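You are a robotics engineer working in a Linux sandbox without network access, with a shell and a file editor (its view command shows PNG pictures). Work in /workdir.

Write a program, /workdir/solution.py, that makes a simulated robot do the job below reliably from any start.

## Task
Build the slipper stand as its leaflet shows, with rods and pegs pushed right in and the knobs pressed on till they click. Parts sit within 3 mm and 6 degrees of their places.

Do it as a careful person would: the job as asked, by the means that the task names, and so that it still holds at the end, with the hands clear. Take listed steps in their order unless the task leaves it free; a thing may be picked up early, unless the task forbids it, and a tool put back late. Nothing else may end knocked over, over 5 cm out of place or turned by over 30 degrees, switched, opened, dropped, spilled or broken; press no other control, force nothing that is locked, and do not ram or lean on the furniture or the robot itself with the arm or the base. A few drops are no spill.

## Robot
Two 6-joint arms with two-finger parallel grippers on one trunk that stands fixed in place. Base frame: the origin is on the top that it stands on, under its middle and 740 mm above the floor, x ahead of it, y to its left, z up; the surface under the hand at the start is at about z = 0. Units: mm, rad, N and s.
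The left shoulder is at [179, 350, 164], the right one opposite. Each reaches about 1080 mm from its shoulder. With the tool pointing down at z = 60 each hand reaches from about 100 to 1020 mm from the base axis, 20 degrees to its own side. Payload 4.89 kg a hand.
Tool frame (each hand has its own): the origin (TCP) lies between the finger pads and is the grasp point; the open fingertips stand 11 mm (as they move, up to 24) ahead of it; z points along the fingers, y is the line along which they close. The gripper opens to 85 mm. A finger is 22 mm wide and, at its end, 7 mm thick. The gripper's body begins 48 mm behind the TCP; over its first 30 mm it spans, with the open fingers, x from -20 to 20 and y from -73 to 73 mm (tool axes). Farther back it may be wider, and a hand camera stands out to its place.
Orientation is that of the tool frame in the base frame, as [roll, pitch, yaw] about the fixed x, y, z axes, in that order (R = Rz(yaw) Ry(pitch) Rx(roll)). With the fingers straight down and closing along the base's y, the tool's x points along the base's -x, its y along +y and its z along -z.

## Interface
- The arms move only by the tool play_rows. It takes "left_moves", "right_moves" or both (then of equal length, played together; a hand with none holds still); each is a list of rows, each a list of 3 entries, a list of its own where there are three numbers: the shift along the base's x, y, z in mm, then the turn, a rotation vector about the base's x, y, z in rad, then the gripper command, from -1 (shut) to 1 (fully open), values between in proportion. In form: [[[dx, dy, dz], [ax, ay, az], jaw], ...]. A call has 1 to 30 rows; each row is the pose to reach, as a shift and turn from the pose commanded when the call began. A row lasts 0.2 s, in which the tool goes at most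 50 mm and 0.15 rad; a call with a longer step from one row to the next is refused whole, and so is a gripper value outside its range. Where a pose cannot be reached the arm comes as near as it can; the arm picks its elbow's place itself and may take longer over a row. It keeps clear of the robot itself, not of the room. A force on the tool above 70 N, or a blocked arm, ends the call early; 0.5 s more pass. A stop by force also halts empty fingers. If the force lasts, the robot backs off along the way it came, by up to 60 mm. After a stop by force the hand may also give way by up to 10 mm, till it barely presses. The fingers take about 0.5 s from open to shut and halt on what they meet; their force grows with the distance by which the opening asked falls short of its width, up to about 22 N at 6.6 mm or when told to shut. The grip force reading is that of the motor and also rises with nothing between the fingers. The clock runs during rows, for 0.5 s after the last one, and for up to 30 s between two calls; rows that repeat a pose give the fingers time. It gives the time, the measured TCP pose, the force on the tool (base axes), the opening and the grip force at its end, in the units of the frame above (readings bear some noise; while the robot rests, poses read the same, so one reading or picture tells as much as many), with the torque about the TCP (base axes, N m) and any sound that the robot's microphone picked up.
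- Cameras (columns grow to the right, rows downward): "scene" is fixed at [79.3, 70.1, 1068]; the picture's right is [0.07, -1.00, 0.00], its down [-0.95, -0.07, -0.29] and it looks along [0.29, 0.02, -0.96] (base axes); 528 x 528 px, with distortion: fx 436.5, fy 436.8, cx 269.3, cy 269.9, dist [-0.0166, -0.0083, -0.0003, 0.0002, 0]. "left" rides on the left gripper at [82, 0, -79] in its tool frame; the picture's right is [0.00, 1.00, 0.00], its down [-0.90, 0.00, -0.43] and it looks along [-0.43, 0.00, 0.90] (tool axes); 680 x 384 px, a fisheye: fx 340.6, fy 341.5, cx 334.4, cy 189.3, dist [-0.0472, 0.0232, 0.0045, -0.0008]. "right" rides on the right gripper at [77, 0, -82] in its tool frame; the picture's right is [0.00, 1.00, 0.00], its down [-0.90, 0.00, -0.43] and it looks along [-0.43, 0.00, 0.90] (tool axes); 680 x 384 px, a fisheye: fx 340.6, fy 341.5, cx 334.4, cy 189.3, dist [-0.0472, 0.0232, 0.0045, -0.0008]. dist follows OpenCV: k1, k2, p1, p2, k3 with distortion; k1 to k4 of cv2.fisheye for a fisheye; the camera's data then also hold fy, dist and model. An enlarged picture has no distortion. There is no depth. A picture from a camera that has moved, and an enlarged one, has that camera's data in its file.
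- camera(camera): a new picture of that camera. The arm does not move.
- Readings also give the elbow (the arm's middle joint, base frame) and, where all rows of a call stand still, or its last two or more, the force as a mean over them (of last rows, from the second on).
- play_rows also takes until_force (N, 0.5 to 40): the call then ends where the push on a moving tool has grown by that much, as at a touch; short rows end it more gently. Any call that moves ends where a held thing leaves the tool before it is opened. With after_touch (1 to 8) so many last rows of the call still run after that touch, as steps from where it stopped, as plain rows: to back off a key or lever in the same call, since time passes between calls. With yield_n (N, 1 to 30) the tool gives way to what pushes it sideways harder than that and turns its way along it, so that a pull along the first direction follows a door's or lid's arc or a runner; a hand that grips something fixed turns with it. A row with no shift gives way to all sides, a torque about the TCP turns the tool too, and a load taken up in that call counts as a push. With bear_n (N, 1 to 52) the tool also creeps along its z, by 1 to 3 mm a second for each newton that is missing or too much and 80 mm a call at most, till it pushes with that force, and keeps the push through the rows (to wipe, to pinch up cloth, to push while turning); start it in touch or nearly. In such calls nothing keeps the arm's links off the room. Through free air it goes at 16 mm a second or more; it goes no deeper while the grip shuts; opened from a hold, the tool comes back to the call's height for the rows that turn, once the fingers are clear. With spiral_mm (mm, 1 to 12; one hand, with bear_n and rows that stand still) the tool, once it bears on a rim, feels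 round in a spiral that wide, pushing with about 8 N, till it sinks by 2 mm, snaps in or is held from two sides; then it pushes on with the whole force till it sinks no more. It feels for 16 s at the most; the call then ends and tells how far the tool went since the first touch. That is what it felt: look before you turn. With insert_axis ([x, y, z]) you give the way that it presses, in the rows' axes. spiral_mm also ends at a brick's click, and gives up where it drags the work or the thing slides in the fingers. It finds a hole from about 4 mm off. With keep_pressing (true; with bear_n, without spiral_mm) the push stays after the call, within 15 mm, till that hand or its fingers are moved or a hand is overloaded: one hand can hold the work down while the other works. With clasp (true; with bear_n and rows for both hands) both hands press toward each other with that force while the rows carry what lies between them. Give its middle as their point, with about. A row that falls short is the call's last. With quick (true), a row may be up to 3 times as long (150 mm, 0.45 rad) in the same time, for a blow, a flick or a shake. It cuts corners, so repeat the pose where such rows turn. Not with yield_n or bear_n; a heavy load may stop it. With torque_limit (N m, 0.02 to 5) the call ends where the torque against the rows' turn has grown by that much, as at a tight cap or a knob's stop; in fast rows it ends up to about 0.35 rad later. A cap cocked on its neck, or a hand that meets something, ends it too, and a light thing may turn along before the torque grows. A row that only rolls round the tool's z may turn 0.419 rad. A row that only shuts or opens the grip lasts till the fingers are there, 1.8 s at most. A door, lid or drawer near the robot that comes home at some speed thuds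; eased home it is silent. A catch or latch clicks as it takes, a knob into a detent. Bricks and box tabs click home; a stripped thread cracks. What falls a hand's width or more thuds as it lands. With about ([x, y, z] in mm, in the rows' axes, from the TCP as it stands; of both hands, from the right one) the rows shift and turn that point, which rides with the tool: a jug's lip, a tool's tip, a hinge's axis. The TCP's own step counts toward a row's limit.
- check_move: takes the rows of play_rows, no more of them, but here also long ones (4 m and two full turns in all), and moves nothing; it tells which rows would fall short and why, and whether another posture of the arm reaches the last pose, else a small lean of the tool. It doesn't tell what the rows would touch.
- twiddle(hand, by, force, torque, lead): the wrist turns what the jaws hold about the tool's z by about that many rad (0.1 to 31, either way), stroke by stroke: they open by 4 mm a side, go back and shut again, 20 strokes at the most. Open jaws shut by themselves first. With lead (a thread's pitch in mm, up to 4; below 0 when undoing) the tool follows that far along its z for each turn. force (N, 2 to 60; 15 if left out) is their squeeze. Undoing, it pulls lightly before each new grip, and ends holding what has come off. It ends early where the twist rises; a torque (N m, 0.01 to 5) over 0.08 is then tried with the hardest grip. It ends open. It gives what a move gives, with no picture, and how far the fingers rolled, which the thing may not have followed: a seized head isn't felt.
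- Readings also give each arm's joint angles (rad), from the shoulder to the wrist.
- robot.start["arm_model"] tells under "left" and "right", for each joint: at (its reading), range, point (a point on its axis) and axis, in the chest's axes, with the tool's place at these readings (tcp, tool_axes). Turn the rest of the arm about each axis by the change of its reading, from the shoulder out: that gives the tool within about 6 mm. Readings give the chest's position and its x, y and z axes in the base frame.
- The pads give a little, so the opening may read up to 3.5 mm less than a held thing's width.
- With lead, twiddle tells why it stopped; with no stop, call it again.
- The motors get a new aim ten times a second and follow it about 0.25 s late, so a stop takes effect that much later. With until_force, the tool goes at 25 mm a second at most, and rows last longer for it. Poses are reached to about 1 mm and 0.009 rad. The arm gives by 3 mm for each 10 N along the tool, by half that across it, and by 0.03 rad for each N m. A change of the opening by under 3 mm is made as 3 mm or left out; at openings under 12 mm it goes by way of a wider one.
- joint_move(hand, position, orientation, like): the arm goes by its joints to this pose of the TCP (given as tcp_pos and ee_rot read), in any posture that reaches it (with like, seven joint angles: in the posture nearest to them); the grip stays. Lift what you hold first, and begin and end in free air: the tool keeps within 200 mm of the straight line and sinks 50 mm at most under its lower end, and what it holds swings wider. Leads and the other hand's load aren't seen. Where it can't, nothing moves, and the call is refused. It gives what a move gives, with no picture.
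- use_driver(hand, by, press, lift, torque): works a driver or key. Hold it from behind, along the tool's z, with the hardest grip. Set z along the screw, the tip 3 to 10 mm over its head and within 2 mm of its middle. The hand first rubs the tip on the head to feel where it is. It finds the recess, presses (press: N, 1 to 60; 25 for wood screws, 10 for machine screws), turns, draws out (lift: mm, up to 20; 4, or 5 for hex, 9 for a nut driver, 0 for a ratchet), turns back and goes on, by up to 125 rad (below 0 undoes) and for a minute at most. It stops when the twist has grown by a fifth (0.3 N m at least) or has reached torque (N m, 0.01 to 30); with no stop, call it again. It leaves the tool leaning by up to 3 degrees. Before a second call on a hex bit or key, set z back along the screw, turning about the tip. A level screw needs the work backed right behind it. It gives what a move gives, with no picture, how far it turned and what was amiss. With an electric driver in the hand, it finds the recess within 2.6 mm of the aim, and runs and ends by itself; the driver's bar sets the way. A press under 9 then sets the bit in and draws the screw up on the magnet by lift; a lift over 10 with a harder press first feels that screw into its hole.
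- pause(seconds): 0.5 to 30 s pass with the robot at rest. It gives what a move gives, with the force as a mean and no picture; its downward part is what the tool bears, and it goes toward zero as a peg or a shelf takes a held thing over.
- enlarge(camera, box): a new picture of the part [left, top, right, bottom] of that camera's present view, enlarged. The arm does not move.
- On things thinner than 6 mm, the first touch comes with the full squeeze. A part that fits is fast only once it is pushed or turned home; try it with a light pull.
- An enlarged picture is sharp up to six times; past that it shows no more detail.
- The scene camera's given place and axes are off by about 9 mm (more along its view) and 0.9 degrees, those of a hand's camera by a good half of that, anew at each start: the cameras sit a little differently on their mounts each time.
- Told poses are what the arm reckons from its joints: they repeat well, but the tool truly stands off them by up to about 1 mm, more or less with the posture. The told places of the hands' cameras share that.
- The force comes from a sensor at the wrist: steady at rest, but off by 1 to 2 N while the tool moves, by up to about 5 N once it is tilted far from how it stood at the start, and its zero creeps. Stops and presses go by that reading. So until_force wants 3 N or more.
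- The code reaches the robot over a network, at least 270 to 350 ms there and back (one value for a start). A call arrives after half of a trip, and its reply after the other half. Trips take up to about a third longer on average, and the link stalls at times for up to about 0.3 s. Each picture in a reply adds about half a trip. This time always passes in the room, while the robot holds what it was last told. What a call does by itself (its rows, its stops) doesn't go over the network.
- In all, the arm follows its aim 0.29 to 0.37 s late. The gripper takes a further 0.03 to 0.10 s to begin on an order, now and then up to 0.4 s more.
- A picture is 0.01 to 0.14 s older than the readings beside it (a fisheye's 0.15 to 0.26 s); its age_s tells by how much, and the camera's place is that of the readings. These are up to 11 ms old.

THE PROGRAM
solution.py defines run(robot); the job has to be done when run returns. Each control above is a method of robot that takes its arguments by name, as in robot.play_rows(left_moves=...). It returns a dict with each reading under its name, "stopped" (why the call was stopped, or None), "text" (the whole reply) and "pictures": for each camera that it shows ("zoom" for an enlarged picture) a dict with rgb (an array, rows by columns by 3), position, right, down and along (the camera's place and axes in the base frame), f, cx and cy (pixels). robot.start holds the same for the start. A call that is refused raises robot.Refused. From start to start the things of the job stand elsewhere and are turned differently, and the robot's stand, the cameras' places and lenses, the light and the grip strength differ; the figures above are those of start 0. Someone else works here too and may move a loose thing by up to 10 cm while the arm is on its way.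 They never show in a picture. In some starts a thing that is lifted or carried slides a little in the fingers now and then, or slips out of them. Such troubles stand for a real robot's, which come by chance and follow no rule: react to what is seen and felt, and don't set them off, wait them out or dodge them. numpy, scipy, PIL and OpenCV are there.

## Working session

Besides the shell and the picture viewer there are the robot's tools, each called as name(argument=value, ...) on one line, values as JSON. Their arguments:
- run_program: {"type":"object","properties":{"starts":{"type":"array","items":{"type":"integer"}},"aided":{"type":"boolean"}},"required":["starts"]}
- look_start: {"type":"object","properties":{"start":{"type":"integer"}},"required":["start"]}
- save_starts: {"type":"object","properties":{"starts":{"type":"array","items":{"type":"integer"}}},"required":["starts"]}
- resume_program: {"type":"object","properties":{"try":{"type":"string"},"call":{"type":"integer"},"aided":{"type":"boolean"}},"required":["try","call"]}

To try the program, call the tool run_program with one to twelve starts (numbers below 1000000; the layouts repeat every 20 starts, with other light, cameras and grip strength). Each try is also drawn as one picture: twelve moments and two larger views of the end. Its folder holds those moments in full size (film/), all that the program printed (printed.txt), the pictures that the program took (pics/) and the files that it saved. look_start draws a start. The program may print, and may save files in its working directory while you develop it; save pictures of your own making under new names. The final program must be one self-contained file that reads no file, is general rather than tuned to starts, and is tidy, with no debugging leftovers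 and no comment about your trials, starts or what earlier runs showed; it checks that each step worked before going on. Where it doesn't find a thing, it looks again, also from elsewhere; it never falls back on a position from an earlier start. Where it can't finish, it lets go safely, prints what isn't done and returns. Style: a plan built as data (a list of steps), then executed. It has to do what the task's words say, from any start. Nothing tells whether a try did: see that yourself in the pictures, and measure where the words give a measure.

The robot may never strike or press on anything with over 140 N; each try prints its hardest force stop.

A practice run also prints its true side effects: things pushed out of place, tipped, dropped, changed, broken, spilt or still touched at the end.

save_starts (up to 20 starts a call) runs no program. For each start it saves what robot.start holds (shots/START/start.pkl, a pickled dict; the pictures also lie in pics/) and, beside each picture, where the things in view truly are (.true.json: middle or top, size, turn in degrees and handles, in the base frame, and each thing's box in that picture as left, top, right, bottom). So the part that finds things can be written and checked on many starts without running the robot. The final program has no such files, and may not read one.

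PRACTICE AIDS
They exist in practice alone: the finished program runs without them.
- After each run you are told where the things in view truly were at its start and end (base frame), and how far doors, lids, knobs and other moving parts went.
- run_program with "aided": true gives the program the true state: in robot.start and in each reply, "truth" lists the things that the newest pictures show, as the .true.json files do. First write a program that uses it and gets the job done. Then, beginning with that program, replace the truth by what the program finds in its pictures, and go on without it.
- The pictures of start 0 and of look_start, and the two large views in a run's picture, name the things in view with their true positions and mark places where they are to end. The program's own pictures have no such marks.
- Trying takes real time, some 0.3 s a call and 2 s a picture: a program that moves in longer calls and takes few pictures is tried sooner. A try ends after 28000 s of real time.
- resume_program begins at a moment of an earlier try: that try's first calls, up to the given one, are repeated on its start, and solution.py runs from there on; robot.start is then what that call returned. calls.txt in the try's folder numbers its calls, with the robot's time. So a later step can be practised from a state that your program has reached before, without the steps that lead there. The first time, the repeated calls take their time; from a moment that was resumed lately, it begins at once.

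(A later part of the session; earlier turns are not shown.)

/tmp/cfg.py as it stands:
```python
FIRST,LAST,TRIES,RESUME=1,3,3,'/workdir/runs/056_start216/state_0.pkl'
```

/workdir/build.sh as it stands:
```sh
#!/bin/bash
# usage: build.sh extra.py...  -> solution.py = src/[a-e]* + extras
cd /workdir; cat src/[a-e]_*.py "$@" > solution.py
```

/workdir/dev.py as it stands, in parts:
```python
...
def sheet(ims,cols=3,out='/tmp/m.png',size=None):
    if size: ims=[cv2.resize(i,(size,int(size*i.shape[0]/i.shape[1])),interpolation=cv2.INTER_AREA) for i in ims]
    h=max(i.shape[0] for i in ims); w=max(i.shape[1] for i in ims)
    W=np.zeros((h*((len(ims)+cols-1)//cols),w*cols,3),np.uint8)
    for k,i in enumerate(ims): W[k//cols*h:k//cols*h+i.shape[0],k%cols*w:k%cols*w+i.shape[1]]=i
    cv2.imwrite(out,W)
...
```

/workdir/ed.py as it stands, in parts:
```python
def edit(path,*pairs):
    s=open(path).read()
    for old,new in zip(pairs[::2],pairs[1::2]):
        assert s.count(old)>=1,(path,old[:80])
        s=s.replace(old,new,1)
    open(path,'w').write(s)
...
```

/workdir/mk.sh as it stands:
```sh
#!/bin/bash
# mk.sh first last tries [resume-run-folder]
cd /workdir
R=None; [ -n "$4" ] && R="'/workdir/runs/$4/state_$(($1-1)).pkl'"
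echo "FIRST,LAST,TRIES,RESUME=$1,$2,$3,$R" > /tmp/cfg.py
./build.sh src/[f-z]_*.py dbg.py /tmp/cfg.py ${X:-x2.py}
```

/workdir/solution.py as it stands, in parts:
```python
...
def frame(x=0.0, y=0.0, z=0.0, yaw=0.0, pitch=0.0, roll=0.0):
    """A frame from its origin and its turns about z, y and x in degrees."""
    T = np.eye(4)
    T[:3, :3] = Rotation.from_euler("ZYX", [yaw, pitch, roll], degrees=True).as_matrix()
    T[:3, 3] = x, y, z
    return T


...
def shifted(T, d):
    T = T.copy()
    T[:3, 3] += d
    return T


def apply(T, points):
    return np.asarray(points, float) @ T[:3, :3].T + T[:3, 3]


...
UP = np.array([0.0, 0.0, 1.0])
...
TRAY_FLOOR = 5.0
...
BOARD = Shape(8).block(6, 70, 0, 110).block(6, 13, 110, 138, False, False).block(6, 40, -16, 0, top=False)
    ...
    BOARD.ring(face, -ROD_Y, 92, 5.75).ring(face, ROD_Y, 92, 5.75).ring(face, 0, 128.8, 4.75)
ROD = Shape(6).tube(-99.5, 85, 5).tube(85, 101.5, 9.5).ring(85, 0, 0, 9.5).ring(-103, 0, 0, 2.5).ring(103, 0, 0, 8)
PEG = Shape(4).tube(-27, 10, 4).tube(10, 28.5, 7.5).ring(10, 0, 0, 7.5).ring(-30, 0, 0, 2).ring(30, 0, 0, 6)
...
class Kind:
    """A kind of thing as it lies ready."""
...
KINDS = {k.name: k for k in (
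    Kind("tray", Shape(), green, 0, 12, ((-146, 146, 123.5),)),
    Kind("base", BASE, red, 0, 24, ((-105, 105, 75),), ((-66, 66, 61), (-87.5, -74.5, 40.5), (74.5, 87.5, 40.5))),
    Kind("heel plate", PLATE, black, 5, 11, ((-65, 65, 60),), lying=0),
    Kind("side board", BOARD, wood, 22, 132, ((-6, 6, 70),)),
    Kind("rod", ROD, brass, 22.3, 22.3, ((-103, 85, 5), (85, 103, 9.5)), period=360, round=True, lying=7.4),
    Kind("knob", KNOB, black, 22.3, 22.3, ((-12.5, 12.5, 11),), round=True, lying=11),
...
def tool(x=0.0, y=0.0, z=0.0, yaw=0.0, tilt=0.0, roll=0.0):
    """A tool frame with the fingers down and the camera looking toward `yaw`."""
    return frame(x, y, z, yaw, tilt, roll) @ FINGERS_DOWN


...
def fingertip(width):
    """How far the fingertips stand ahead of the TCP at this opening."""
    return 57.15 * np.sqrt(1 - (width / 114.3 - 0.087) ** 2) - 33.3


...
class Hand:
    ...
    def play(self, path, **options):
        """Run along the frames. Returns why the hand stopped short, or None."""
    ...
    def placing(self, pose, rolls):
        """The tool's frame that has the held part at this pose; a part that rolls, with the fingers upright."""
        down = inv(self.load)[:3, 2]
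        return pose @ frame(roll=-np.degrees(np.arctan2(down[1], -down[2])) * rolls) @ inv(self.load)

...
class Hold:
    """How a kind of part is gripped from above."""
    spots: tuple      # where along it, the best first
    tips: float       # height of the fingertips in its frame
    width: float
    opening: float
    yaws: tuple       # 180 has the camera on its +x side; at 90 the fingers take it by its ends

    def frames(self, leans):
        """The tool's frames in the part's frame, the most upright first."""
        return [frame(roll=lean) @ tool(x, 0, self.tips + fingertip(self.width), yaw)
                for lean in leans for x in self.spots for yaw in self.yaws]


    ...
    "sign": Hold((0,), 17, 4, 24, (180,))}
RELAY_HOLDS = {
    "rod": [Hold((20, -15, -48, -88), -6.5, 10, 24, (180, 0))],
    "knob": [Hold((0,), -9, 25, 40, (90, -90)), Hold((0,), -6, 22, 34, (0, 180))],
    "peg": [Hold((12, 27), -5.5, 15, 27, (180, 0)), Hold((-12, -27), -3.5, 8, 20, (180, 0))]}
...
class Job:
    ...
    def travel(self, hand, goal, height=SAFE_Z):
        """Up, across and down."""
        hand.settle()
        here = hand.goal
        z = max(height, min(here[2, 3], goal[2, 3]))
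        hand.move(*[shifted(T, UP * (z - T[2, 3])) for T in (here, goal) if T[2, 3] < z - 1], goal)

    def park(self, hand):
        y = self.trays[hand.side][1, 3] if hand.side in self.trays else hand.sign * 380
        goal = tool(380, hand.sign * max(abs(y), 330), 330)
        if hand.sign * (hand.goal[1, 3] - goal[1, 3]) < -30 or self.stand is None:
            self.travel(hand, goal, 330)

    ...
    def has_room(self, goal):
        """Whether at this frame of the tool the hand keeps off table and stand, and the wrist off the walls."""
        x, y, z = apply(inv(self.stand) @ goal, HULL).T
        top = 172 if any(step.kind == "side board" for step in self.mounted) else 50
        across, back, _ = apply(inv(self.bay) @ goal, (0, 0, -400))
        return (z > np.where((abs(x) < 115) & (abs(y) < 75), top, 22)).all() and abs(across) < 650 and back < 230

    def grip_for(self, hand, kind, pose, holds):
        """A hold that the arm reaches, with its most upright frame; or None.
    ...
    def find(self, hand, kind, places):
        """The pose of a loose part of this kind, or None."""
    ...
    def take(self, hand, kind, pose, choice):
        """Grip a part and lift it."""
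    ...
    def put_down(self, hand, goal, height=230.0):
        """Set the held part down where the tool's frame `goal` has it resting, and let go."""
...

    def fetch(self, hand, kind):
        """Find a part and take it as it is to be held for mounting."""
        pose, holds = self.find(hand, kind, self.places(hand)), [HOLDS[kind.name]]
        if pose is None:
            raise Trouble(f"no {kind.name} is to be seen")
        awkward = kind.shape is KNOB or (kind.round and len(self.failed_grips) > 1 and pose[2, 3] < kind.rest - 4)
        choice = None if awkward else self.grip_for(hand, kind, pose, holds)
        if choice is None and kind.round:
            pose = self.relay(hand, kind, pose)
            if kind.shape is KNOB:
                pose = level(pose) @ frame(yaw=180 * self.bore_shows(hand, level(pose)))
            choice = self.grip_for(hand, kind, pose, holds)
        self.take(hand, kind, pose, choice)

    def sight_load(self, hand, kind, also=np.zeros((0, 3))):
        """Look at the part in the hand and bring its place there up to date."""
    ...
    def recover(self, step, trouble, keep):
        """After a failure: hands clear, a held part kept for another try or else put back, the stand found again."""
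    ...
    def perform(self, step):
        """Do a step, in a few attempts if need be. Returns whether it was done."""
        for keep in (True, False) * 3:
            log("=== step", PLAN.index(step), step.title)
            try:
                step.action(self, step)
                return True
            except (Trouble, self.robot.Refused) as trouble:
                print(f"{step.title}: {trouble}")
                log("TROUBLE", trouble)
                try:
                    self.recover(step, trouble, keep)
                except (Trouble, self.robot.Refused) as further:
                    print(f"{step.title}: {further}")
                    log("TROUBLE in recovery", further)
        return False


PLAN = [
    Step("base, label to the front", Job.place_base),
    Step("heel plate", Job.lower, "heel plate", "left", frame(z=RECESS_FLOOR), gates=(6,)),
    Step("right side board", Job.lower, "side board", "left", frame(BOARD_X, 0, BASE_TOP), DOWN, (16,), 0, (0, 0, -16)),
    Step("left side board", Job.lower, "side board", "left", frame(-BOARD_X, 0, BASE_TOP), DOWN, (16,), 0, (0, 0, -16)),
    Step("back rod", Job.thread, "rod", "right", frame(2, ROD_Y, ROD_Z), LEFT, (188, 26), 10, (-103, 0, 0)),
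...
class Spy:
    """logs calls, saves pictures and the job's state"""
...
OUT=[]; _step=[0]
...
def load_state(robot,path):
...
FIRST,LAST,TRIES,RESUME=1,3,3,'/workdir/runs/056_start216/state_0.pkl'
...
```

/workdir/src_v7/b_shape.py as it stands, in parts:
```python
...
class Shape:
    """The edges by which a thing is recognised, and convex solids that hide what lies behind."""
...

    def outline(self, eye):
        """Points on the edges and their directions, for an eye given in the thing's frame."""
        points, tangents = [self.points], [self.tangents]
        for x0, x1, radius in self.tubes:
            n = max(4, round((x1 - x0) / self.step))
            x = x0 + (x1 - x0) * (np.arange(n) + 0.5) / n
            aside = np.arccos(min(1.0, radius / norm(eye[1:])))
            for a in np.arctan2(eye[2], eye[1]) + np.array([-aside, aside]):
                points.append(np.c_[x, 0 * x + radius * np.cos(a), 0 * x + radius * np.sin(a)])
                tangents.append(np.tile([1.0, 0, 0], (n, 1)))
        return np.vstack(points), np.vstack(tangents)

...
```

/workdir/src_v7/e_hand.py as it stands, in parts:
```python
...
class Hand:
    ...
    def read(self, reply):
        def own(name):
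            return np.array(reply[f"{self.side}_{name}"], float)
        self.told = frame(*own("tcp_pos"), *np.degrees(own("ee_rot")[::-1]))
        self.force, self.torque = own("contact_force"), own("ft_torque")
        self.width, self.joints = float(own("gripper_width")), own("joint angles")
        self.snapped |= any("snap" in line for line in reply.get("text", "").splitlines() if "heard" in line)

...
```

View /tmp/m.png

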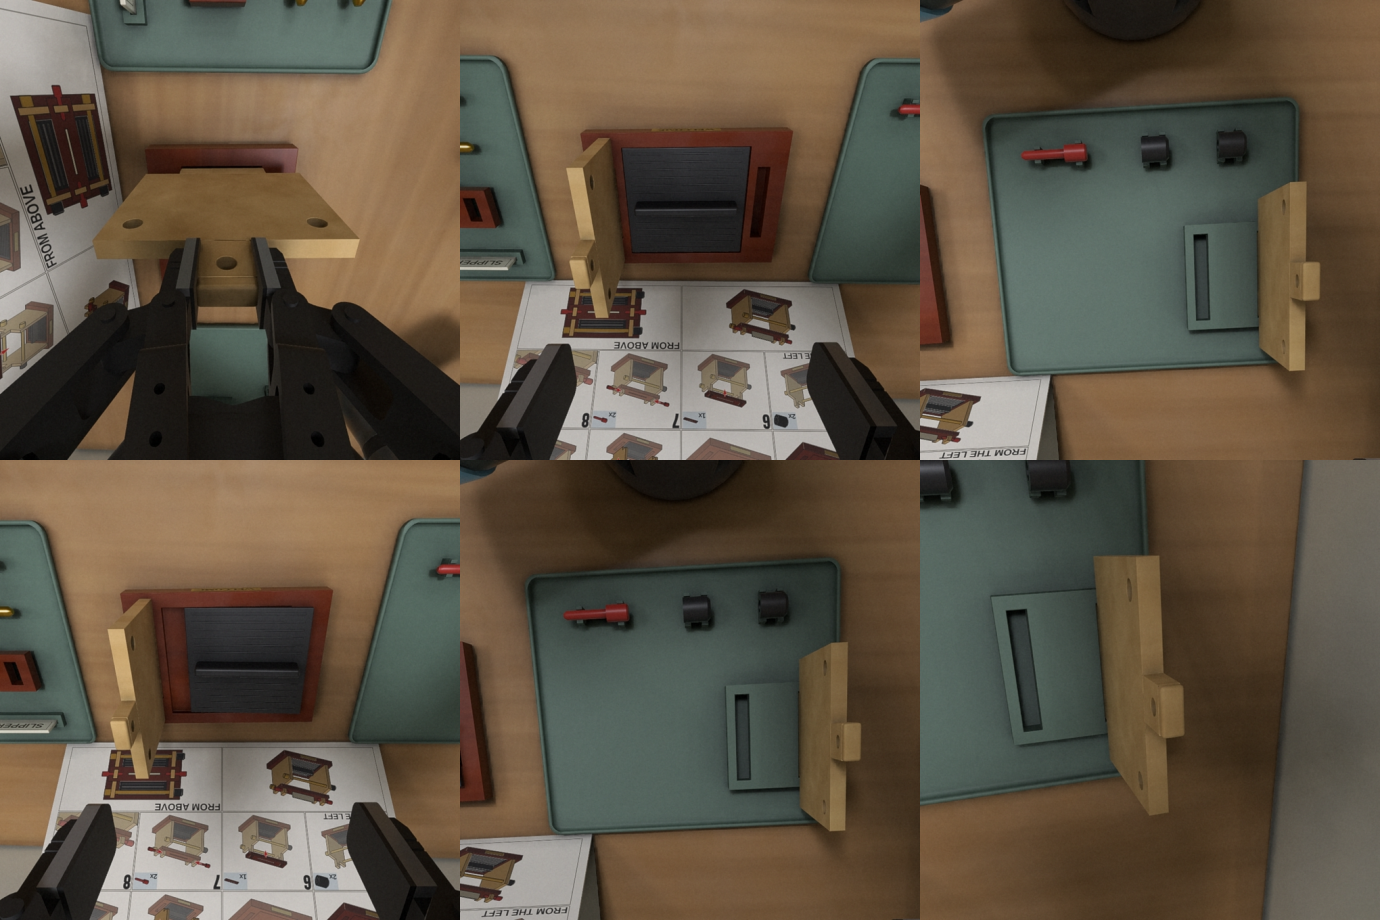

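```bash
cd /workdir && python - <<'E'
exec(open('dev.py').read())
fs=[sorted(glob.glob(f'runs/{r}/pics/*_zoom.png'),key=lambda x:int(os.path.basename(x).split('_')[0])) for r in('059_start216','056_start216')]
def pick(f,n): return [x for x in f if int(os.path.basename(x).split('_')[0])>=n]
a=pick(fs[0],205)[:2]; b=pick(fs[1],190)[:2]
print(a,b)
sheet([cv2.imread(x) for x in (a[0],b[0])],2,size=600)
E
```

```text
['runs/059_start216/pics/211_zoom.png', 'runs/059_start216/pics/213_zoom.png'] ['runs/056_start216/pics/196_zoom.png', 'runs/056_start216/pics/198_zoom.png']
```

View /tmp/m.png

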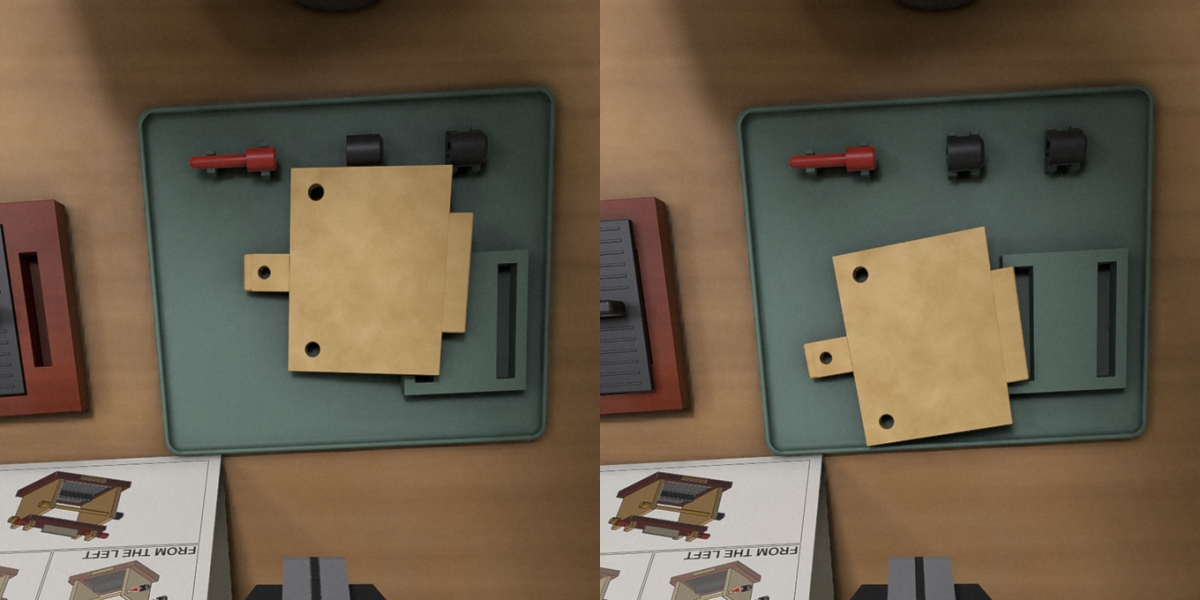

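```bash
cd /workdir && rm -rf src_v8 && cp -r src src_v8 && python - <<'E'
from ed import *
edit('/workdir/src/b_shape.py',
'''    def outline(self, eye):''',
'''    def moved(self, T):
        """The same thing, if it has no tubes, with its frame at T."""
        other, turn = Shape(self.step), T[:3, :3].T
        other.points, other.tangents, other.corners = apply(T, self.points), self.tangents @ turn, apply(T, self.corners)
        other.solids = [(normals @ turn, offsets + normals @ turn @ T[:3, 3]) for normals, offsets in self.solids]
        return other

    def outline(self, eye):''')
edit(P,
'''ROD = Shape(6)''','''FALLEN_BOARD = BOARD.moved(frame(-61, pitch=90))
ROD = Shape(6)''',
'''    Kind("rod", ROD,''','''    Kind("fallen board", FALLEN_BOARD, wood, 17, 23, ((-77, -61, 40), (49, 77, 13), (-61, 49, 70)), period=360, lying=6),
    Kind("rod", ROD,''')
edit(J,
'''    yaws: tuple       # 180 has the camera on its +x side; at 90 the fingers take it by its ends
''','''    yaws: tuple       # 180 has the camera on its +x side; at 90 the fingers take it by its ends
    tilt: float = 0   # how far the hand leans toward its +x
''',
'''        return [frame(roll=lean) @ tool(x, 0, self.tips + fingertip(self.width), yaw)
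''','''        return [frame(x, pitch=self.tilt, roll=lean) @ tool(0, 0, self.tips + fingertip(self.width), yaw)
''',
'''RELAY_HOLDS = {
''','''RELAY_HOLDS = {
    "fallen board": [Hold((59,), 1.5, 26, 44, (0,), 35)],
''',
'''        top = 172 if any(step.kind == "side board" for step in self.mounted) else 50
''','''        top = 172 if sum(step.kind == "side board" for step in self.mounted) == 2 else 50
''',
'''    def fetch(self, hand, kind):
        """Find a part and take it as it is to be held for mounting."""
''','''    def stand_up(self, hand):
        """If a side board lies flat where it was lost, stand it on its tongue in the tray."""
        kind = KINDS["fallen board"]
        pose = self.find(hand, kind, self.left_at)
        if pose is None:
            return
        self.take(hand, kind, pose, self.grip_for(hand, kind, pose, RELAY_HOLDS[kind.name]))
        place = self.trays[hand.side] @ frame(60, 35, TRAY_FLOOR + 77, 0, -90)
        for _ in range(2):
            self.travel(hand, shifted(hand.placing(place, False), 60 * UP), 230)
            self.sight_load(hand, kind)
        self.put_down(hand, hand.placing(place, False), 0)

    def fetch(self, hand, kind):
        """Find a part and take it as it is to be held for mounting."""
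        if kind.shape is BOARD:
            self.stand_up(hand)
''')
E
cat > x13.py <<'E'
def run(robot):
    import traceback
    job=load_state(Spy(robot),RESUME)
    h=job.left; h.read(robot.start); h.aim=h.told; h.aim_known=False; h.opening=0; h.load=None
    job.left_at=[np.array([344.,395.])]
    try:
        for i,step in enumerate(PLAN):
            if i<FIRST or i>LAST: continue
            if not job.perform(step): OUT.append('GAVE UP'); break
    except Exception: print(traceback.format_exc()[-900:]); OUT.append('CRASH')
    print(' '*2600); print(OUT)
E
X=x13.py ./mk.sh 3 3 3 059_start216; sed -i 's/for keep in (True, False) \* 3:/for keep in (True, False):/' solution.py
```

```text
(no output)
```

resume_program(try="059_start216", call=174)

```text
start 216: the program ran to its end; ended at 572 s after 158 calls; force stops 0; side effects: stand side0 is still touched; picture: runs/060_start216/film.png
truly, at the start (base frame, mm): slipper stand base middle [221.0, 122.0, 12.0], turned 84.0 degrees; heel plate middle [361.0, 371.0, 20.0], turned -88.0 degrees; cross rail middle [363.0, -199.0, 20.0], turned -88.0 degrees; slipper sign middle [431.0, -136.0, 22.0], turned -88.0 degrees; side board middle [349.0, 543.0, 86.0], turned -88.0 degrees; brass rod middle [253.0, -206.0, 22.0], turned 2.0 degrees; side board middle [352.0, 483.0, 86.0], turned -88.0 degrees; brass rod middle [298.0, -204.0, 22.0], turned 2.0 degrees; locking peg middle [436.0, -276.0, 22.0], turned -169.0 degrees; rod knob middle [231.0, 509.0, 22.0], turned 3.0 degrees; rod knob middle [234.0, 439.0, 22.0], turned 3.0 degrees; rod tray middle [345.0, -200.0, 10.0], turned -88.0 degrees; board tray middle [319.0, 430.0, 11.0], turned -88.0 degrees; slipper stand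 leaflet middle [554.0, 124.0, 133.0], turned -88.0 degrees
truly, at the end (base frame, mm): slipper stand base middle [343.0, 119.0, 12.0], turned -87.0 degrees; heel plate middle [342.0, 119.0, 33.0], turned -87.0 degrees; cross rail middle [363.0, -199.0, 20.0], turned -88.0 degrees; slipper sign middle [431.0, -136.0, 22.0], turned -88.0 degrees; side board middle [353.0, -194.0, 299.0], turned 179.0 degrees; brass rod middle [253.0, -206.0, 22.0], turned 2.0 degrees; locking peg middle [238.0, 346.0, 22.0], turned -178.0 degrees; side board middle [347.0, 38.0, 88.0], turned -86.0 degrees; brass rod middle [298.0, -204.0, 22.0], turned 2.0 degrees; locking peg middle [436.0, -276.0, 22.0], turned -169.0 degrees; rod knob middle [231.0, 509.0, 22.0], turned 3.0 degrees; rod tray middle [345.0, -200.0, 10.0], turned -88.0 degrees
                                                                                                                                                                                                                                                                                                                                                                                                                                                                                                                                                                                                                                                                                                                                                                                                                                                                                                                                                                                                                                                                                                                                                                                                                                                                                                                                                                                                                                                                                                                                                                                                                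                                                                                                                                                                                                                                                                                                                                                                                                                                                                                                                                                                                                                                                                                                                                                                                                                                           
['3:left hand was stopped: out of reach', '3:left hand was stopped: out of reach', '3:it found no way there; nothing moved', 'GAVE UP']
```

```bash
cd /workdir && sed -E 's/M \[[^]]*\]//; s/  +/ /g' runs/060_start216/printed.txt | cut -c1-200 | head -64
```

```text
=== step 3 left side board
settle False [0. 0. 0.]
 #155 l n3 [413.1, 393.6, 422.4] F [-0.4, -0.5, -2.9] w 26.0 
found fallen board [(0.3, '(369.5 515.0 17.0|y-86.8 p0.0 r0.0)')]
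 #157 l n1 [413.0, 393.8, 422.4] F [-0.4, -0.3, -2.7] w 26.0 
found side board [(0.53, '(383.0 389.0 22.0|y0.0 p0.0 r0.0)'), (0.48, '(224.0 458.0 22.0|y2.0 p0.0 r0.0)'), (0.48, '(227.0 363.5 22.0|y3.9 p0.0 r0.0)'), (0.42, '(291.5 540.5 22.0|y92.3 p0.0 r0.0)')]
 #159 l n4 [288.4, 300.7, 346.2] F [-0.2, -0.2, -2.5] w 26.0 
 #161 l n7 [339.5, 257.8, 305.0] F [-0.3, -1.4, -4.5] w 26.0 
 fit001 BOARD (229.5 366.0 21.8|y-164.2 p-0.1 r0.0) 0.08
 fit002 BOARD~ (229.5 366.0 21.8|y-164.2 p-0.0 r0.0) 0.15
 fit003 BOARD~ (229.7 365.9 21.8|y-164.3 p-0.1 r-0.0) 0.16
 fit004 BOARD (228.5 353.5 22.6|y-164.8 p-1.3 r6.9) 0.11
 fit005 BOARD~ (228.5 353.5 22.6|y-164.6 p-1.4 r6.9) 0.14
 fit006 BOARD~ (228.4 353.5 22.6|y-164.8 p-1.3 r6.9) 0.14
 fit007 BOARD (229.3 376.1 22.6|y-168.8 p0.8 r-7.1) 0.10
 fit008 BOARD~ (229.5 376.1 22.6|y-168.9 p0.9 r-7.1) 0.14
 fit009 BOARD~ (229.4 376.0 22.6|y-168.8 p0.8 r-7.1) 0.19
 #163 l n9 [378.8, 324.3, 354.5] F [-0.6, -1.1, -0.8] w 26.0 
 #165 l n7 [441.2, 300.8, 338.4] F [-1.0, -1.1, -2.4] w 26.0 
 fit010 BOARD (396.5 386.6 22.1|y-0.8 p0.1 r0.0) 0.10
 fit011 BOARD~ (396.6 386.6 22.1|y-0.8 p0.1 r0.0) 0.12
 fit012 BOARD~ (396.7 386.6 22.1|y-0.8 p0.0 r0.0) 0.14
 fit013 BOARD (388.9 405.7 23.4|y-4.0 p0.5 r3.8) 0.09
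 fit014 BOARD~ (388.8 405.7 23.4|y-4.0 p0.6 r3.9) 0.09
 fit015 BOARD~ (388.8 405.7 23.4|y-4.0 p0.6 r3.8) 0.10
 fit016 BOARD (387.8 377.2 22.6|y-4.9 p-0.3 r-5.2) 0.02
 fit017 BOARD~ (387.6 377.5 22.6|y-4.8 p-0.3 r-5.2) 0.03
 fit018 BOARD~ (387.6 377.2 22.6|y-5.2 p-0.4 r-5.2) 0.15
 #167 l n5 [286.8, 394.7, 345.7] F [-0.1, -0.7, -2.8] w 26.0 
 #169 l n7 [338.0, 351.8, 304.6] F [-0.7, -1.7, -4.5] w 26.0 
 fit019 BOARD (225.9 459.8 22.1|y176.6 p0.2 r0.0) 0.15
 fit020 BOARD~ (225.9 459.8 22.1|y176.7 p0.2 r0.0) 0.13
 fit021 BOARD~ (226.0 459.8 22.1|y176.4 p0.3 r0.0) 0.19
 fit022 BOARD (222.4 448.5 22.3|y-177.2 p-0.0 r7.3) 0.11
 fit023 BOARD~ (222.5 448.5 22.3|y-177.2 p0.1 r7.3) 0.16
 fit024 BOARD~ (222.5 448.4 22.4|y-177.2 p-0.0 r7.3) 0.11
 fit025 BOARD (226.1 469.6 22.2|y175.1 p-0.8 r-5.3) 0.13
 fit026 BOARD~ (226.0 469.5 22.2|y175.1 p-0.9 r-5.3) 0.16
 fit027 BOARD~ (225.6 469.5 22.2|y175.1 p-1.2 r-5.3) 0.18
 #171 l n8 [387.2, 432.4, 422.6] F [-0.3, -0.5, -2.6] w 26.0 
found side board [(0.53, '(358.5 441.5 22.0|y0.0 p0.0 r0.0)'), (0.48, '(217.5 383.0 22.0|y21.6 p0.0 r0.0)'), (0.46, '(289.5 546.5 22.0|y88.4 p0.0 r0.0)'), (0.41, '(213.0 479.0 22.0|y0.0 p0.0 r0.0)')]
 #173 l n4 [282.9, 320.0, 345.3] F [-0.9, -0.9, -2.6] w 26.0 
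 #175 l n7 [333.6, 276.3, 302.6] F [-0.4, -1.8, -4.6] w 26.0 
 fit028 BOARD (227.6 387.3 22.1|y-160.4 p-0.2 r0.0) 0.07
 fit029 BOARD~ (227.5 387.4 22.1|y-160.3 p-0.3 r0.1) 0.24
 fit030 BOARD~ (227.5 387.2 22.1|y-160.3 p-0.4 r0.0) 0.08
 fit031 BOARD (233.7 373.1 23.0|y-156.5 p-0.4 r2.9) 0.11
 fit032 BOARD~ (233.7 372.9 23.0|y-156.6 p-0.5 r2.8) 0.21
 fit033 BOARD~ (233.6 373.0 23.0|y-156.4 p-0.6 r2.9) 0.14
 fit034 BOARD (224.0 398.0 22.5|y-162.3 p-0.7 r-4.6) 0.13
 fit035 BOARD~ (223.9 397.9 22.5|y-162.3 p-0.7 r-4.5) 0.25
 fit036 BOARD~ (223.8 398.1 22.5|y-162.3 p-0.8 r-4.5) 0.12
 #177 l n9 [361.9, 376.4, 354.3] F [-0.6, -1.4, -1.1] w 26.0 
 #179 l n7 [423.1, 349.9, 335.7] F [-1.0, -0.8, -2.3] w 26.0 
 fit037 BOARD (372.6 436.0 21.8|y-15.3 p0.1 r-0.0) 0.06
 fit038 BOARD~ (372.8 436.2 21.8|y-15.4 p-0.1 r-0.1) 0.07
 fit039 BOARD~ (372.4 435.8 21.8|y-15.1 p0.2 r0.0) 0.18
 fit040 BOARD (361.6 453.2 22.4|y-3.8 p0.3 r4.4) 0.10
 fit041 BOARD~ (361.7 453.2 22.4|y-3.8 p0.2 r4.4) 0.14
 fit042 BOARD~ (361.8 453.1 22.4|y-3.8 p0.1 r4.4) 0.14
 fit043 BOARD (359.8 432.5 22.6|y-3.5 p-0.3 r-8.1) 0.09
 fit044 BOARD~ (359.9 432.8 22.6|y-3.6 p-0.4 r-8.2) 0.10
 fit045 BOARD~ (359.8 432.5 22.6|y-3.5 p-0.4 r-8.2) 0.10
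 #181 l n6 [323.1, 481.9, 352.4] F [-0.6, -1.0, -1.2] w 26.0 
```

```bash
cd /workdir && cat > x13.py <<'E'
DROPS=[(-5,-105,25,0),(10,-170,40,15),(0,-60,30,-10)]
def run(robot):
    import traceback
    job=load_state(Spy(robot),RESUME)
    h=job.left; kind=KINDS['side board']
    try:
        home=None
        for dx,dy,dz,tilt in DROPS:
            try:
                print('=== DROP',dx,dy)
                if h.load is None: job.fetch(h,kind)
                if home is None: home=h.goal
                job.travel(h,shifted(home,(dx,dy,dz))@frame(pitch=tilt),230)
                h.opening=60; h.play([shifted(h.goal,(0,-15*k,3*k)) for k in (0,1,2,3)]); h.load=None
                job.left_at=[h.pose[:2,3]]; job.park(h)
                job.fetch(h,kind); OUT.append('ok')
            except (Trouble,robot.Refused) as e:
                OUT.append(str(e)[:60]); print('TROUBLE',e); job.recover(PLAN[3],e,True)
        if not job.perform(PLAN[3]): OUT.append('GAVE UP')
    except Exception: print(traceback.format_exc()[-900:]); OUT.append('CRASH')
    print(' '*2600); print(OUT)
E
X=x13.py ./mk.sh 3 3 3 056_start210; sed -i 's/for keep in (True, False) \* 3:/for keep in (True, False):/; s/return self.left_at + \[tray, tray\] + .*/return self.left_at + [tray] or [(x) for x, y in (/' solution.py; grep -n "return self.left_at + " -A2 solution.py; grep "STATE 2" runs/056_start210/printed.txt
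```

```text
1093:        return self.left_at + [tray] or [(x) for x, y in (
1094-            (100, -120), (400, 100), (400, -150), (-200, -100))]
1095-
STATE 2 after call 115
```

resume_program(try="056_start210", call=115)

```text
start 210: the program ran to its end; ended at 376 s after 93 calls; force stops 0; side effects: none; picture: runs/061_start210/film.png
truly, at the start (base frame, mm): slipper stand base middle [364.0, 156.0, 12.0], turned -84.0 degrees; heel plate middle [409.0, 391.0, 20.0], turned -90.0 degrees; cross rail middle [389.0, -179.0, 20.0], turned -90.0 degrees; slipper sign middle [458.0, -119.0, 22.0], turned -90.0 degrees; side board middle [404.0, 563.0, 86.0], turned -90.0 degrees; brass rod middle [278.0, -181.0, 22.0], turned 0.0 degrees; locking peg middle [284.0, 371.0, 22.0], turned -179.0 degrees; side board middle [404.0, 503.0, 86.0], turned -90.0 degrees; brass rod middle [323.0, -181.0, 22.0], turned 0.0 degrees; locking peg middle [459.0, -259.0, 22.0], turned -172.0 degrees; rod knob middle [285.0, 534.0, 22.0], turned 0.0 degrees; rod knob middle [285.0, 464.0, 22.0], turned 1.0 degrees; board tray middle [369.0, 451.0, 11.0], turned -90.0 degrees; rod tray middle [370.0, -179.0, 10.0], turned -90.0 degrees; slipper stand leaflet middle [592.0, 137.0, 133.0], turned -90.0 degrees
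truly, at the end (base frame, mm): slipper stand base middle [378.0, 135.0, 12.0], turned -88.0 degrees; heel plate middle [378.0, 135.0, 33.0], turned -88.0 degrees; cross rail middle [389.0, -179.0, 20.0], turned -90.0 degrees; slipper sign middle [458.0, -119.0, 22.0], turned -90.0 degrees; side board middle [411.0, 449.0, 22.0], turned -90.0 degrees; brass rod middle [278.0, -181.0, 22.0], turned 0.0 degrees; locking peg middle [285.0, 371.0, 22.0], turned -180.0 degrees; side board middle [380.0, 53.0, 88.0], turned -88.0 degrees; brass rod middle [323.0, -181.0, 22.0], turned 0.0 degrees; locking peg middle [459.0, -259.0, 22.0], turned -172.0 degrees; rod knob middle [285.0, 534.0, 22.0], turned 0.0 degrees; rod knob middle [285.0, 464.0, 22.0], turned 1.0 degrees; board tray middle [369.0, 451.0, 11.0], turned -90.0 degrees; rod tray middle [370.0, -179.0, 10.0], turned -90.0 degrees; slipper stand leaflet middle [592.0, 137.0, 133.0], turned -90.0 degrees
                                                                                                                                                                                                                                                                                                                                                                                                                                                                                                                                                                                                                                                                                                                                                                                                                                                                                                                                                                                                                                                                                                                                                                                                                                                                                                                                                                                                                                                                            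                                                                                                                                                                                                                                                                                                                                                                                                                                                                                                                                                                                                                                                                                                                                                                                                                                 
['ok', 'the left hand was stopped: stopped in row 13 (left hand): th', 'the left hand was stopped: stopped in row 13 (left hand): th', '3:left hand was stopped: stopped in row 13 (left hand): arm wa', '3:left hand was stopped: stopped in row 13 (left hand): arm wa', 'GAVE UP']
```

```bash
cd /workdir && sed -E 's/M \[[^]]*\]//; s/  +/ /g' runs/061_start210/printed.txt | cut -c1-220 | awk '/=== DROP/{n++} n>=1' | sed -n 14,90p
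```

```text
 #127 l n6 {'until_force': 5} [403.7, 562.3, 159.8] F [0.1, 0.2, 0.5] w 50.0 
 fit005 BOARD (404.7 563.7 22.3|y-89.9 p-0.1 r0.1) 0.79
 #129 l n3 [403.6, 562.3, 160.1] F [0.0, -0.2, 0.4] w 26.0 
width 26.0 force [ 0. -0.2 0.4]
 #130 l n4 [403.6, 562.8, 199.3] F [0.1, 0.3, -1.4] w 26.0 
width 26.0 force [ 0.2 -0.1 -1.2] [ 0.02 0.03 -0.01] load (-0.4 -0.0 137.7|y-0.0 p0.0 r180.0)
 #132 l n5 [398.5, 457.6, 224.6] F [0.3, 0.0, -1.4] w 26.0 
 #133 l n4 [398.8, 412.4, 233.8] F [0.3, 0.4, 0.2] w 60.4 
 #134 l n15 [379.3, 448.7, 329.5] F [0.0, -0.3, 0.0] w 60.4 
 #135 l n3 [465.9, 412.3, 422.2] F [-0.5, -0.2, -0.5] w 60.4 
found fallen board [(0.48, '(425.4 542.6 17.0|y87.5 p0.0 r0.0)'), (0.41, '(329.4 541.1 17.0|y92.9 p0.0 r0.0)'), (0.34, '(519.9 418.1 17.0|y101.8 p0.0 r0.0)')]
 #137 l n5 [419.6, 541.2, 254.7] F [1.5, -0.8, 0.5] w 60.0 
 #139 l n6 [482.5, 513.8, 245.8] F [-0.7, -0.1, 0.0] w 60.0 
 fit006 FALLEN_BOARD (424.9 545.1 16.1|y90.1 p-0.0 r-0.1) 0.26
 fit007 FALLEN_BOARD~ (424.8 545.2 16.0|y90.0 p-0.4 r-0.3) 0.42
 fit008 FALLEN_BOARD~ (424.9 544.5 16.0|y90.1 p-0.3 r-0.1) 0.48
 fit009 FALLEN_BOARD (424.0 545.4 9.7|y90.2 p-0.3 r4.3) 0.37
 fit010 FALLEN_BOARD~ (424.1 545.5 9.7|y90.0 p0.1 r4.3) 0.43
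 fit011 FALLEN_BOARD~ (423.9 545.5 9.7|y90.3 p-0.5 r4.2) 0.40
 fit012 FALLEN_BOARD (424.0 548.9 9.0|y90.1 p-0.2 r3.9) 0.40
 fit013 FALLEN_BOARD~ (424.1 549.1 9.0|y90.2 p-0.2 r3.9) 0.43
 fit014 FALLEN_BOARD~ (423.8 548.7 9.2|y90.2 p-0.1 r3.8) 0.48
 fit015 FALLEN_BOARD (424.0 545.4 10.4|y90.3 p-0.7 r4.7) 0.37
 fit016 FALLEN_BOARD~ (423.9 545.6 10.4|y90.1 p-0.3 r4.7) 0.40
 fit017 FALLEN_BOARD~ (423.9 545.5 10.3|y90.4 p-1.1 r4.6) 0.39
 fit018 FALLEN_BOARD (424.1 544.8 22.9|y89.9 p-1.1 r-8.4) 0.23
 fit019 FALLEN_BOARD~ (424.6 544.9 23.0|y89.9 p-0.7 r-8.4) 0.26
 fit020 FALLEN_BOARD~ (423.8 544.8 22.7|y90.1 p-1.2 r-8.6) 0.34
 fit021 FALLEN_BOARD (424.1 545.4 11.0|y90.4 p-0.7 r5.6) 0.34
 fit022 FALLEN_BOARD~ (424.1 545.4 11.1|y90.3 p-0.4 r5.6) 0.40
 fit023 FALLEN_BOARD~ (424.1 545.3 10.9|y90.4 p-1.2 r5.6) 0.39
 fit024 FALLEN_BOARD (424.0 548.8 9.6|y90.1 p0.0 r4.3) 0.40
 fit025 FALLEN_BOARD~ (424.0 549.0 9.5|y90.1 p-0.1 r4.2) 0.43
 fit026 FALLEN_BOARD~ (423.9 548.7 9.5|y90.1 p-0.1 r4.2) 0.44
 fit027 FALLEN_BOARD (424.1 545.4 12.8|y90.6 p-1.4 r6.9) 0.28
 fit028 FALLEN_BOARD~ (424.1 545.7 12.9|y90.8 p-1.5 r6.9) 0.39
 fit029 FALLEN_BOARD~ (424.0 545.0 12.8|y90.7 p-2.3 r6.9) 0.37
 fit030 FALLEN_BOARD (424.6 546.9 18.1|y91.5 p-3.3 r11.4) 0.19
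 fit031 FALLEN_BOARD~ (424.5 547.6 18.2|y91.5 p-3.1 r11.3) 0.31
 fit032 FALLEN_BOARD~ (424.5 546.8 18.0|y91.4 p-3.9 r11.4) 0.36
 fit033 FALLEN_BOARD (424.4 547.9 8.0|y90.1 p4.5 r-15.6) 0.21
 fit034 FALLEN_BOARD~ (424.4 547.9 8.0|y89.9 p4.6 r-15.6) 0.29
 fit035 FALLEN_BOARD~ (424.5 548.0 8.0|y90.0 p4.7 r-15.6) 0.26
 fit036 FALLEN_BOARD (424.7 547.8 5.4|y90.0 p3.6 r-14.7) 0.23
 fit037 FALLEN_BOARD~ (424.7 547.9 5.4|y89.9 p3.6 r-14.7) 0.26
 fit038 FALLEN_BOARD~ (424.8 547.7 5.4|y89.8 p3.7 r-14.7) 0.27
 fit039 FALLEN_BOARD (424.2 545.5 17.6|y88.6 p-0.0 r-17.5) 0.20
 fit040 FALLEN_BOARD~ (424.1 545.5 17.6|y88.5 p0.0 r-17.5) 0.23
 fit041 FALLEN_BOARD~ (424.3 545.6 17.6|y88.7 p-0.1 r-17.5) 0.23
 fit042 FALLEN_BOARD (423.3 545.5 24.8|y90.1 p0.6 r-12.0) 0.31
 fit043 FALLEN_BOARD~ (423.5 545.6 24.8|y90.2 p0.7 r-12.0) 0.33
 fit044 FALLEN_BOARD~ (423.3 545.3 24.8|y90.2 p0.4 r-11.8) 0.39
 #141 l n6 [465.6, 412.2, 422.6] F [-0.6, 0.1, 0.5] w 60.4 
found side board [(0.85, '(399.9 460.1 22.0|y90.4 p0.0 r0.0)'), (0.52, '(546.9 368.6 22.0|y90.4 p0.0 r0.0)'), (0.51, '(276.9 409.1 22.0|y0.0 p0.0 r0.0)'), (0.45, '(279.9 499.1 22.0|y0.0 p0.0 r0.0)')]
 #143 l n3 [394.7, 395.7, 354.4] F [-0.6, 0.3, 0.9] w 60.0 
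 #145 l n7 [456.9, 371.6, 338.3] F [-1.1, -0.8, 1.1] w 60.4 
 fit045 BOARD (399.3 458.7 21.6|y-90.0 p0.1 r0.0) 0.79
 fit046 BOARD~ (399.3 458.6 21.5|y-90.0 p0.1 r0.0) 0.79
 fit047 BOARD~ (399.3 458.8 21.5|y-89.9 p0.1 r0.0) 0.82
grip (0.0 0.0 137.3|y-0.0 p0.0 r180.0) 341
 #148 l n20 [398.8, 457.7, 238.6] F [0.4, -0.4, 0.1] w 50.0 
 #149 l n1 [397.5, 457.1, 203.9] F [-0.5, -0.2, 0.4] w 50.3 
 fit048 BOARD (399.2 459.0 21.4|y-89.9 p0.1 r0.1) 0.82
 #151 l n1 [398.0, 457.7, 188.3] F [0.0, 0.1, 0.4] w 50.0 
 #152 l n6 {'until_force': 5} [398.2, 457.5, 158.8] F [0.4, 0.0, 0.8] w 50.0 
 fit049 BOARD (399.0 459.0 21.5|y-89.9 p0.1 r0.1) 0.88
 #154 l n3 [398.1, 457.5, 159.1] F [-0.4, -0.4, 0.2] w 26.0 
width 26.0 force [-0.4 -0.4 0.2]
 #155 l n4 [398.0, 457.8, 199.1] F [-0.1, -0.2, -2.0] w 26.0 
width 26.0 force [-0.2 -0.1 -1.9] [ 0. -0.04 -0.01] load (-0.3 -0.0 137.7|y-0.0 p0.0 r180.0)
=== DROP 10 -170
 #157 l n3 [413.7, 392.7, 239.8] F [0.2, 0.1, -2.2] w 26.0 
 #158 l n4 [414.1, 348.0, 248.9] F [0.5, 0.3, -1.0] w 60.4 
 #159 l n16 [379.2, 448.8, 329.8] F [0.4, -0.3, 0.2] w 60.4 
 #160 l n4 [465.3, 348.8, 422.4] F [-0.5, -0.5, 0.1] w 60.0 
found fallen board [(0.73, '(412.2 446.7 17.0|y92.9 p0.0 r0.0)'), (0.36, '(562.2 422.7 17.0|y96.4 p0.0 r0.0)'), (0.34, '(310.2 478.2 17.0|y3.6 p0.0 r0.0)'), (0.3, '(295.2 383.7 17.0|y8.9 p0.0 r0.0)')]
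 #162 l n5 [407.1, 445.4, 254.5] F [0.2, -0.2, 0.0] w 60.4 
```

View /workdir/runs/061_start210/film.png

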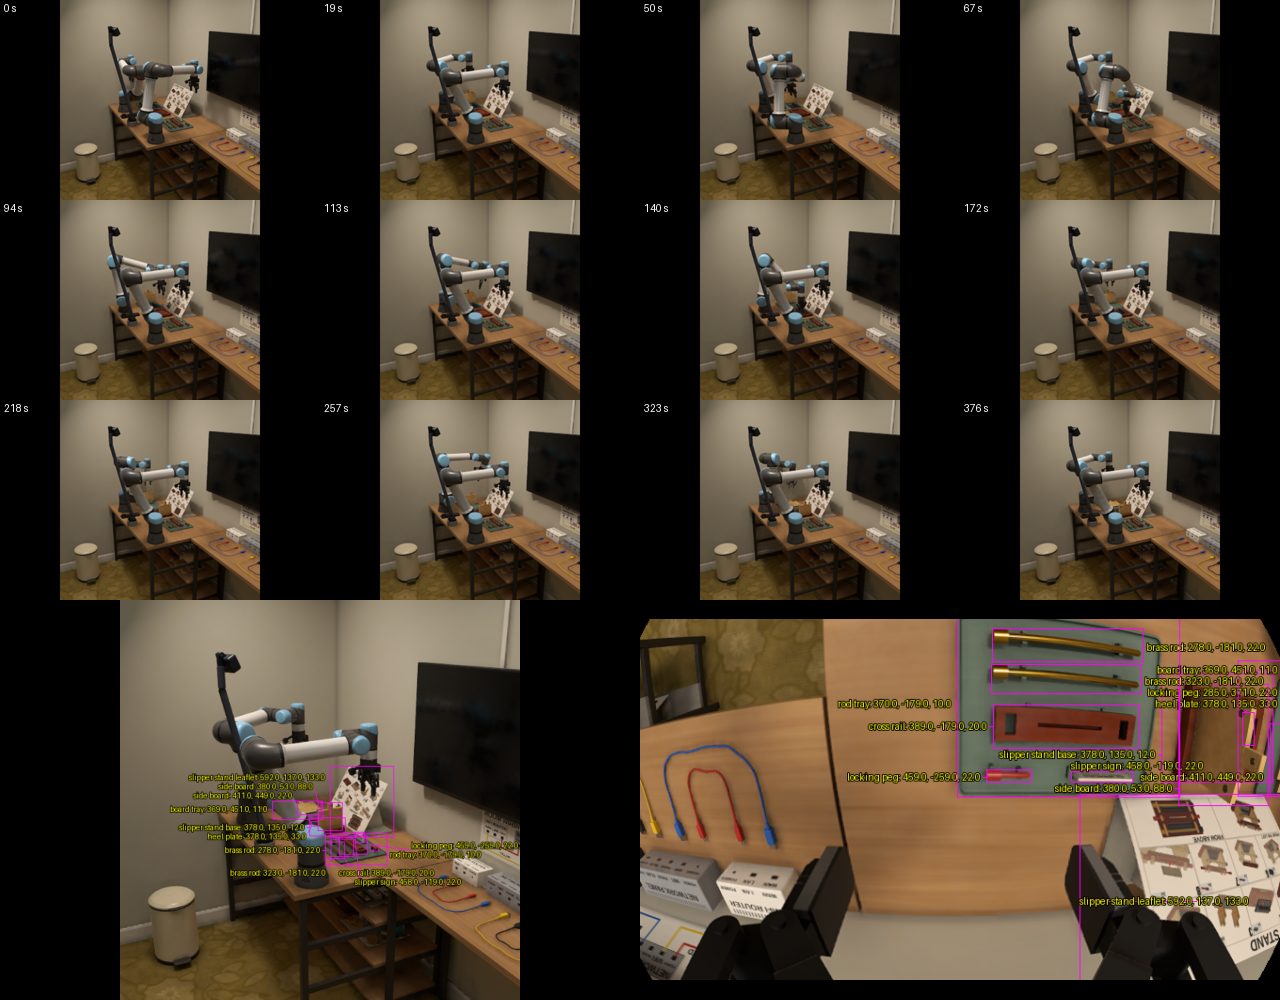

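```bash
cd /workdir && sed -E 's/M \[[^]]*\]//; s/  +/ /g' runs/061_start210/printed.txt | cut -c1-260 | awk '/=== DROP/{n++} n>=2' | sed -n 6,30p
```

```text
found fallen board [(0.73, '(412.2 446.7 17.0|y92.9 p0.0 r0.0)'), (0.36, '(562.2 422.7 17.0|y96.4 p0.0 r0.0)'), (0.34, '(310.2 478.2 17.0|y3.6 p0.0 r0.0)'), (0.3, '(295.2 383.7 17.0|y8.9 p0.0 r0.0)')]
 #162 l n5 [407.1, 445.4, 254.5] F [0.2, -0.2, 0.0] w 60.4 
 #164 l n6 [468.7, 418.1, 245.4] F [-1.1, -0.5, 0.1] w 60.0 
 fit050 FALLEN_BOARD (411.7 446.6 18.6|y92.2 p-0.1 r-0.2) 0.40
 fit051 FALLEN_BOARD~ (411.6 446.5 18.5|y92.2 p-0.7 r-0.3) 0.54
 fit052 FALLEN_BOARD~ (411.9 446.5 18.6|y92.2 p-0.9 r-0.2) 0.46
 fit053 FALLEN_BOARD (411.7 446.2 21.4|y92.2 p-8.1 r-0.5) 0.69
 fit054 FALLEN_BOARD~ (411.5 446.3 21.7|y92.2 p-8.4 r-0.6) 0.89
 fit055 FALLEN_BOARD~ (411.9 446.0 21.7|y92.3 p-8.4 r-0.4) 0.92
grip (73.2 0.0 20.3|y180.0 p-35.0 r180.0) 362
 #167 l n20 [427.9, 512.7, 205.9] F [0.0, -0.2, -1.0] w 44.0 the left forearm leant on something, up to 23 N / stops so far: 1 / stopped in row 13 (left hand): the arm was blocked (forearm on something outside); the commanded pose is now the measured one
TROUBLE the left hand was stopped: stopped in row 13 (left hand): the arm was blocked (forearm on something outside); the commanded pose is now the measured one
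=== DROP 0 -60
settle False [ 0.1 -0.1 0. ]
 #171 l n11 [465.6, 347.8, 422.3] F [-0.5, -0.7, 0.3] w 44.0 stops so far: 1
found fallen board [(0.74, '(412.2 446.7 17.0|y92.9 p0.0 r0.0)'), (0.38, '(542.7 427.2 17.0|y1.8 p0.0 r0.0)'), (0.35, '(308.7 478.2 17.0|y1.8 p0.0 r0.0)'), (0.31, '(299.7 382.2 17.0|y10.7 p0.0 r0.0)')]
 #173 l n5 [407.0, 446.0, 254.8] F [0.2, -0.8, 0.2] w 44.0 stops so far: 1
 #175 l n6 [469.0, 418.1, 245.8] F [-0.9, 0.0, 0.5] w 44.0 stops so far: 1
 fit056 FALLEN_BOARD (411.9 446.5 19.2|y92.2 p-0.1 r-0.1) 0.40
 fit057 FALLEN_BOARD~ (411.9 446.6 19.2|y92.2 p-0.2 r-0.3) 0.44
 fit058 FALLEN_BOARD~ (411.8 446.3 19.1|y92.2 p-1.1 r-0.2) 0.48
 fit059 FALLEN_BOARD (411.8 446.1 22.2|y92.3 p-8.3 r-0.3) 0.79
 fit060 FALLEN_BOARD~ (411.8 446.5 22.1|y92.3 p-8.5 r-0.4) 0.88
 fit061 FALLEN_BOARD~ (411.9 445.8 22.3|y92.2 p-8.6 r-0.3) 0.89
grip (73.2 0.0 20.3|y180.0 p-35.0 r180.0) 362
```

```bash
cd /workdir && sed -n '/^16[5-8] /p' runs/061_start210/calls.txt; ls runs/061_start210 | grep -v fit | head; ls shots | tr '\n' ' '; python - <<'E'
exec(open('dev.py').read())
S=pickle.load(open('shots/10/start.pkl','rb')); m=S['arm_model']['left']
for k,v in m.items(): print(k,np.round(np.array(v,float),2).tolist())
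E
grep -h "leant on" runs/*/printed.txt | cut -c1-250 | sed -E 's/F \[.*w [0-9.]+//' | head; grep -l "leant on" runs/*/printed.txt
```

```text
165 293.8 s enlarge
166 294.7 s check_move
167 298.9 s play_rows
168 300.2 s pause
calls.txt
film
film.png
pics
printed.txt
solution.py
0 1 10 11 12 13 14 15 16 17 18 19 2 3 4 5 6 7 8 9 at [-0.05, 0.0, 0.0, 1.65, 1.65, 1.57, -0.05]
range [[-2.97, 2.97], [-1.66, 1.95], [0.0, 0.0], [0.03, 2.86], [-1.15, 4.76], [-2.97, 2.97], [-3.05, 3.05]]
point [[60.0, 420.0, 0.0], [67.2, 282.2, 0.0], [67.2, 282.2, 0.0], [60.7, 413.0, 425.0], [451.1, 433.4, 395.6], [457.7, 306.6, 395.6], [557.5, 311.8, 295.5]]
axis [[0.0, 0.0, -1.0], [-0.05, 1.0, 0.0], [0.0, 0.0, 0.0], [-0.05, 1.0, 0.0], [0.05, -1.0, 0.0], [1.0, 0.05, -0.0], [0.0, -0.0, 1.0]]
slides [0.0, 0.0, 0.0, 0.0, 0.0, 0.0, 0.0]
tcp [557.4, 311.9, 153.5]
tool_axes [[-1.0, -0.0, 0.0], [-0.0, 1.0, 0.0], [-0.0, 0.0, -1.0]]
   #593 l n9  [593.6, 368.6, 416.9]  (left hand): the arm was blocked; the commanded pose is now the measured one
   #626 r n17  [562.5, -362.9, 212.3]  (right hand): the arm was blocked (hand on something outside); the commanded p
   #645 r n17  [562.3, -357.6, 211.8]  (right hand): the arm was blocked (hand on something outside); the commanded po
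   #544 r n16  [571.8, -278.2, 203.9]  (right hand): the arm was b
   #548 r n14  [379.5, -330.3, 329.6]  the right wrist leant on something, up to 25 N / hardest press of base, trunk or arm so far: 49 N / stops so far: 1
   #561 r n16  [572.4, -269.9, 203.2]  (right hand): the arm was b
   #565 r n13  [379.8, -329.8, 329.5]  the right wrist leant on something, up to 27 N / hardest press of base, trunk or arm so far: 49 N / stops so far: 2
   #573 r n16  [571.8, -277.3, 203.5]  (right hand): the arm was b
   #577 r n13  [380.0, -330.5, 329.9]  the right wrist leant on something, up to 38 N / hardest press of base, trunk or arm so far: 49 N / stops so far: 3
   #582 r n16  [467.8, -335.8, 181.9]  (right hand): the arm was 
runs/029_start5/printed.txt
runs/051_start12/printed.txt
runs/051_start18/printed.txt
runs/051_start5/printed.txt
runs/061_start210/printed.txt
```

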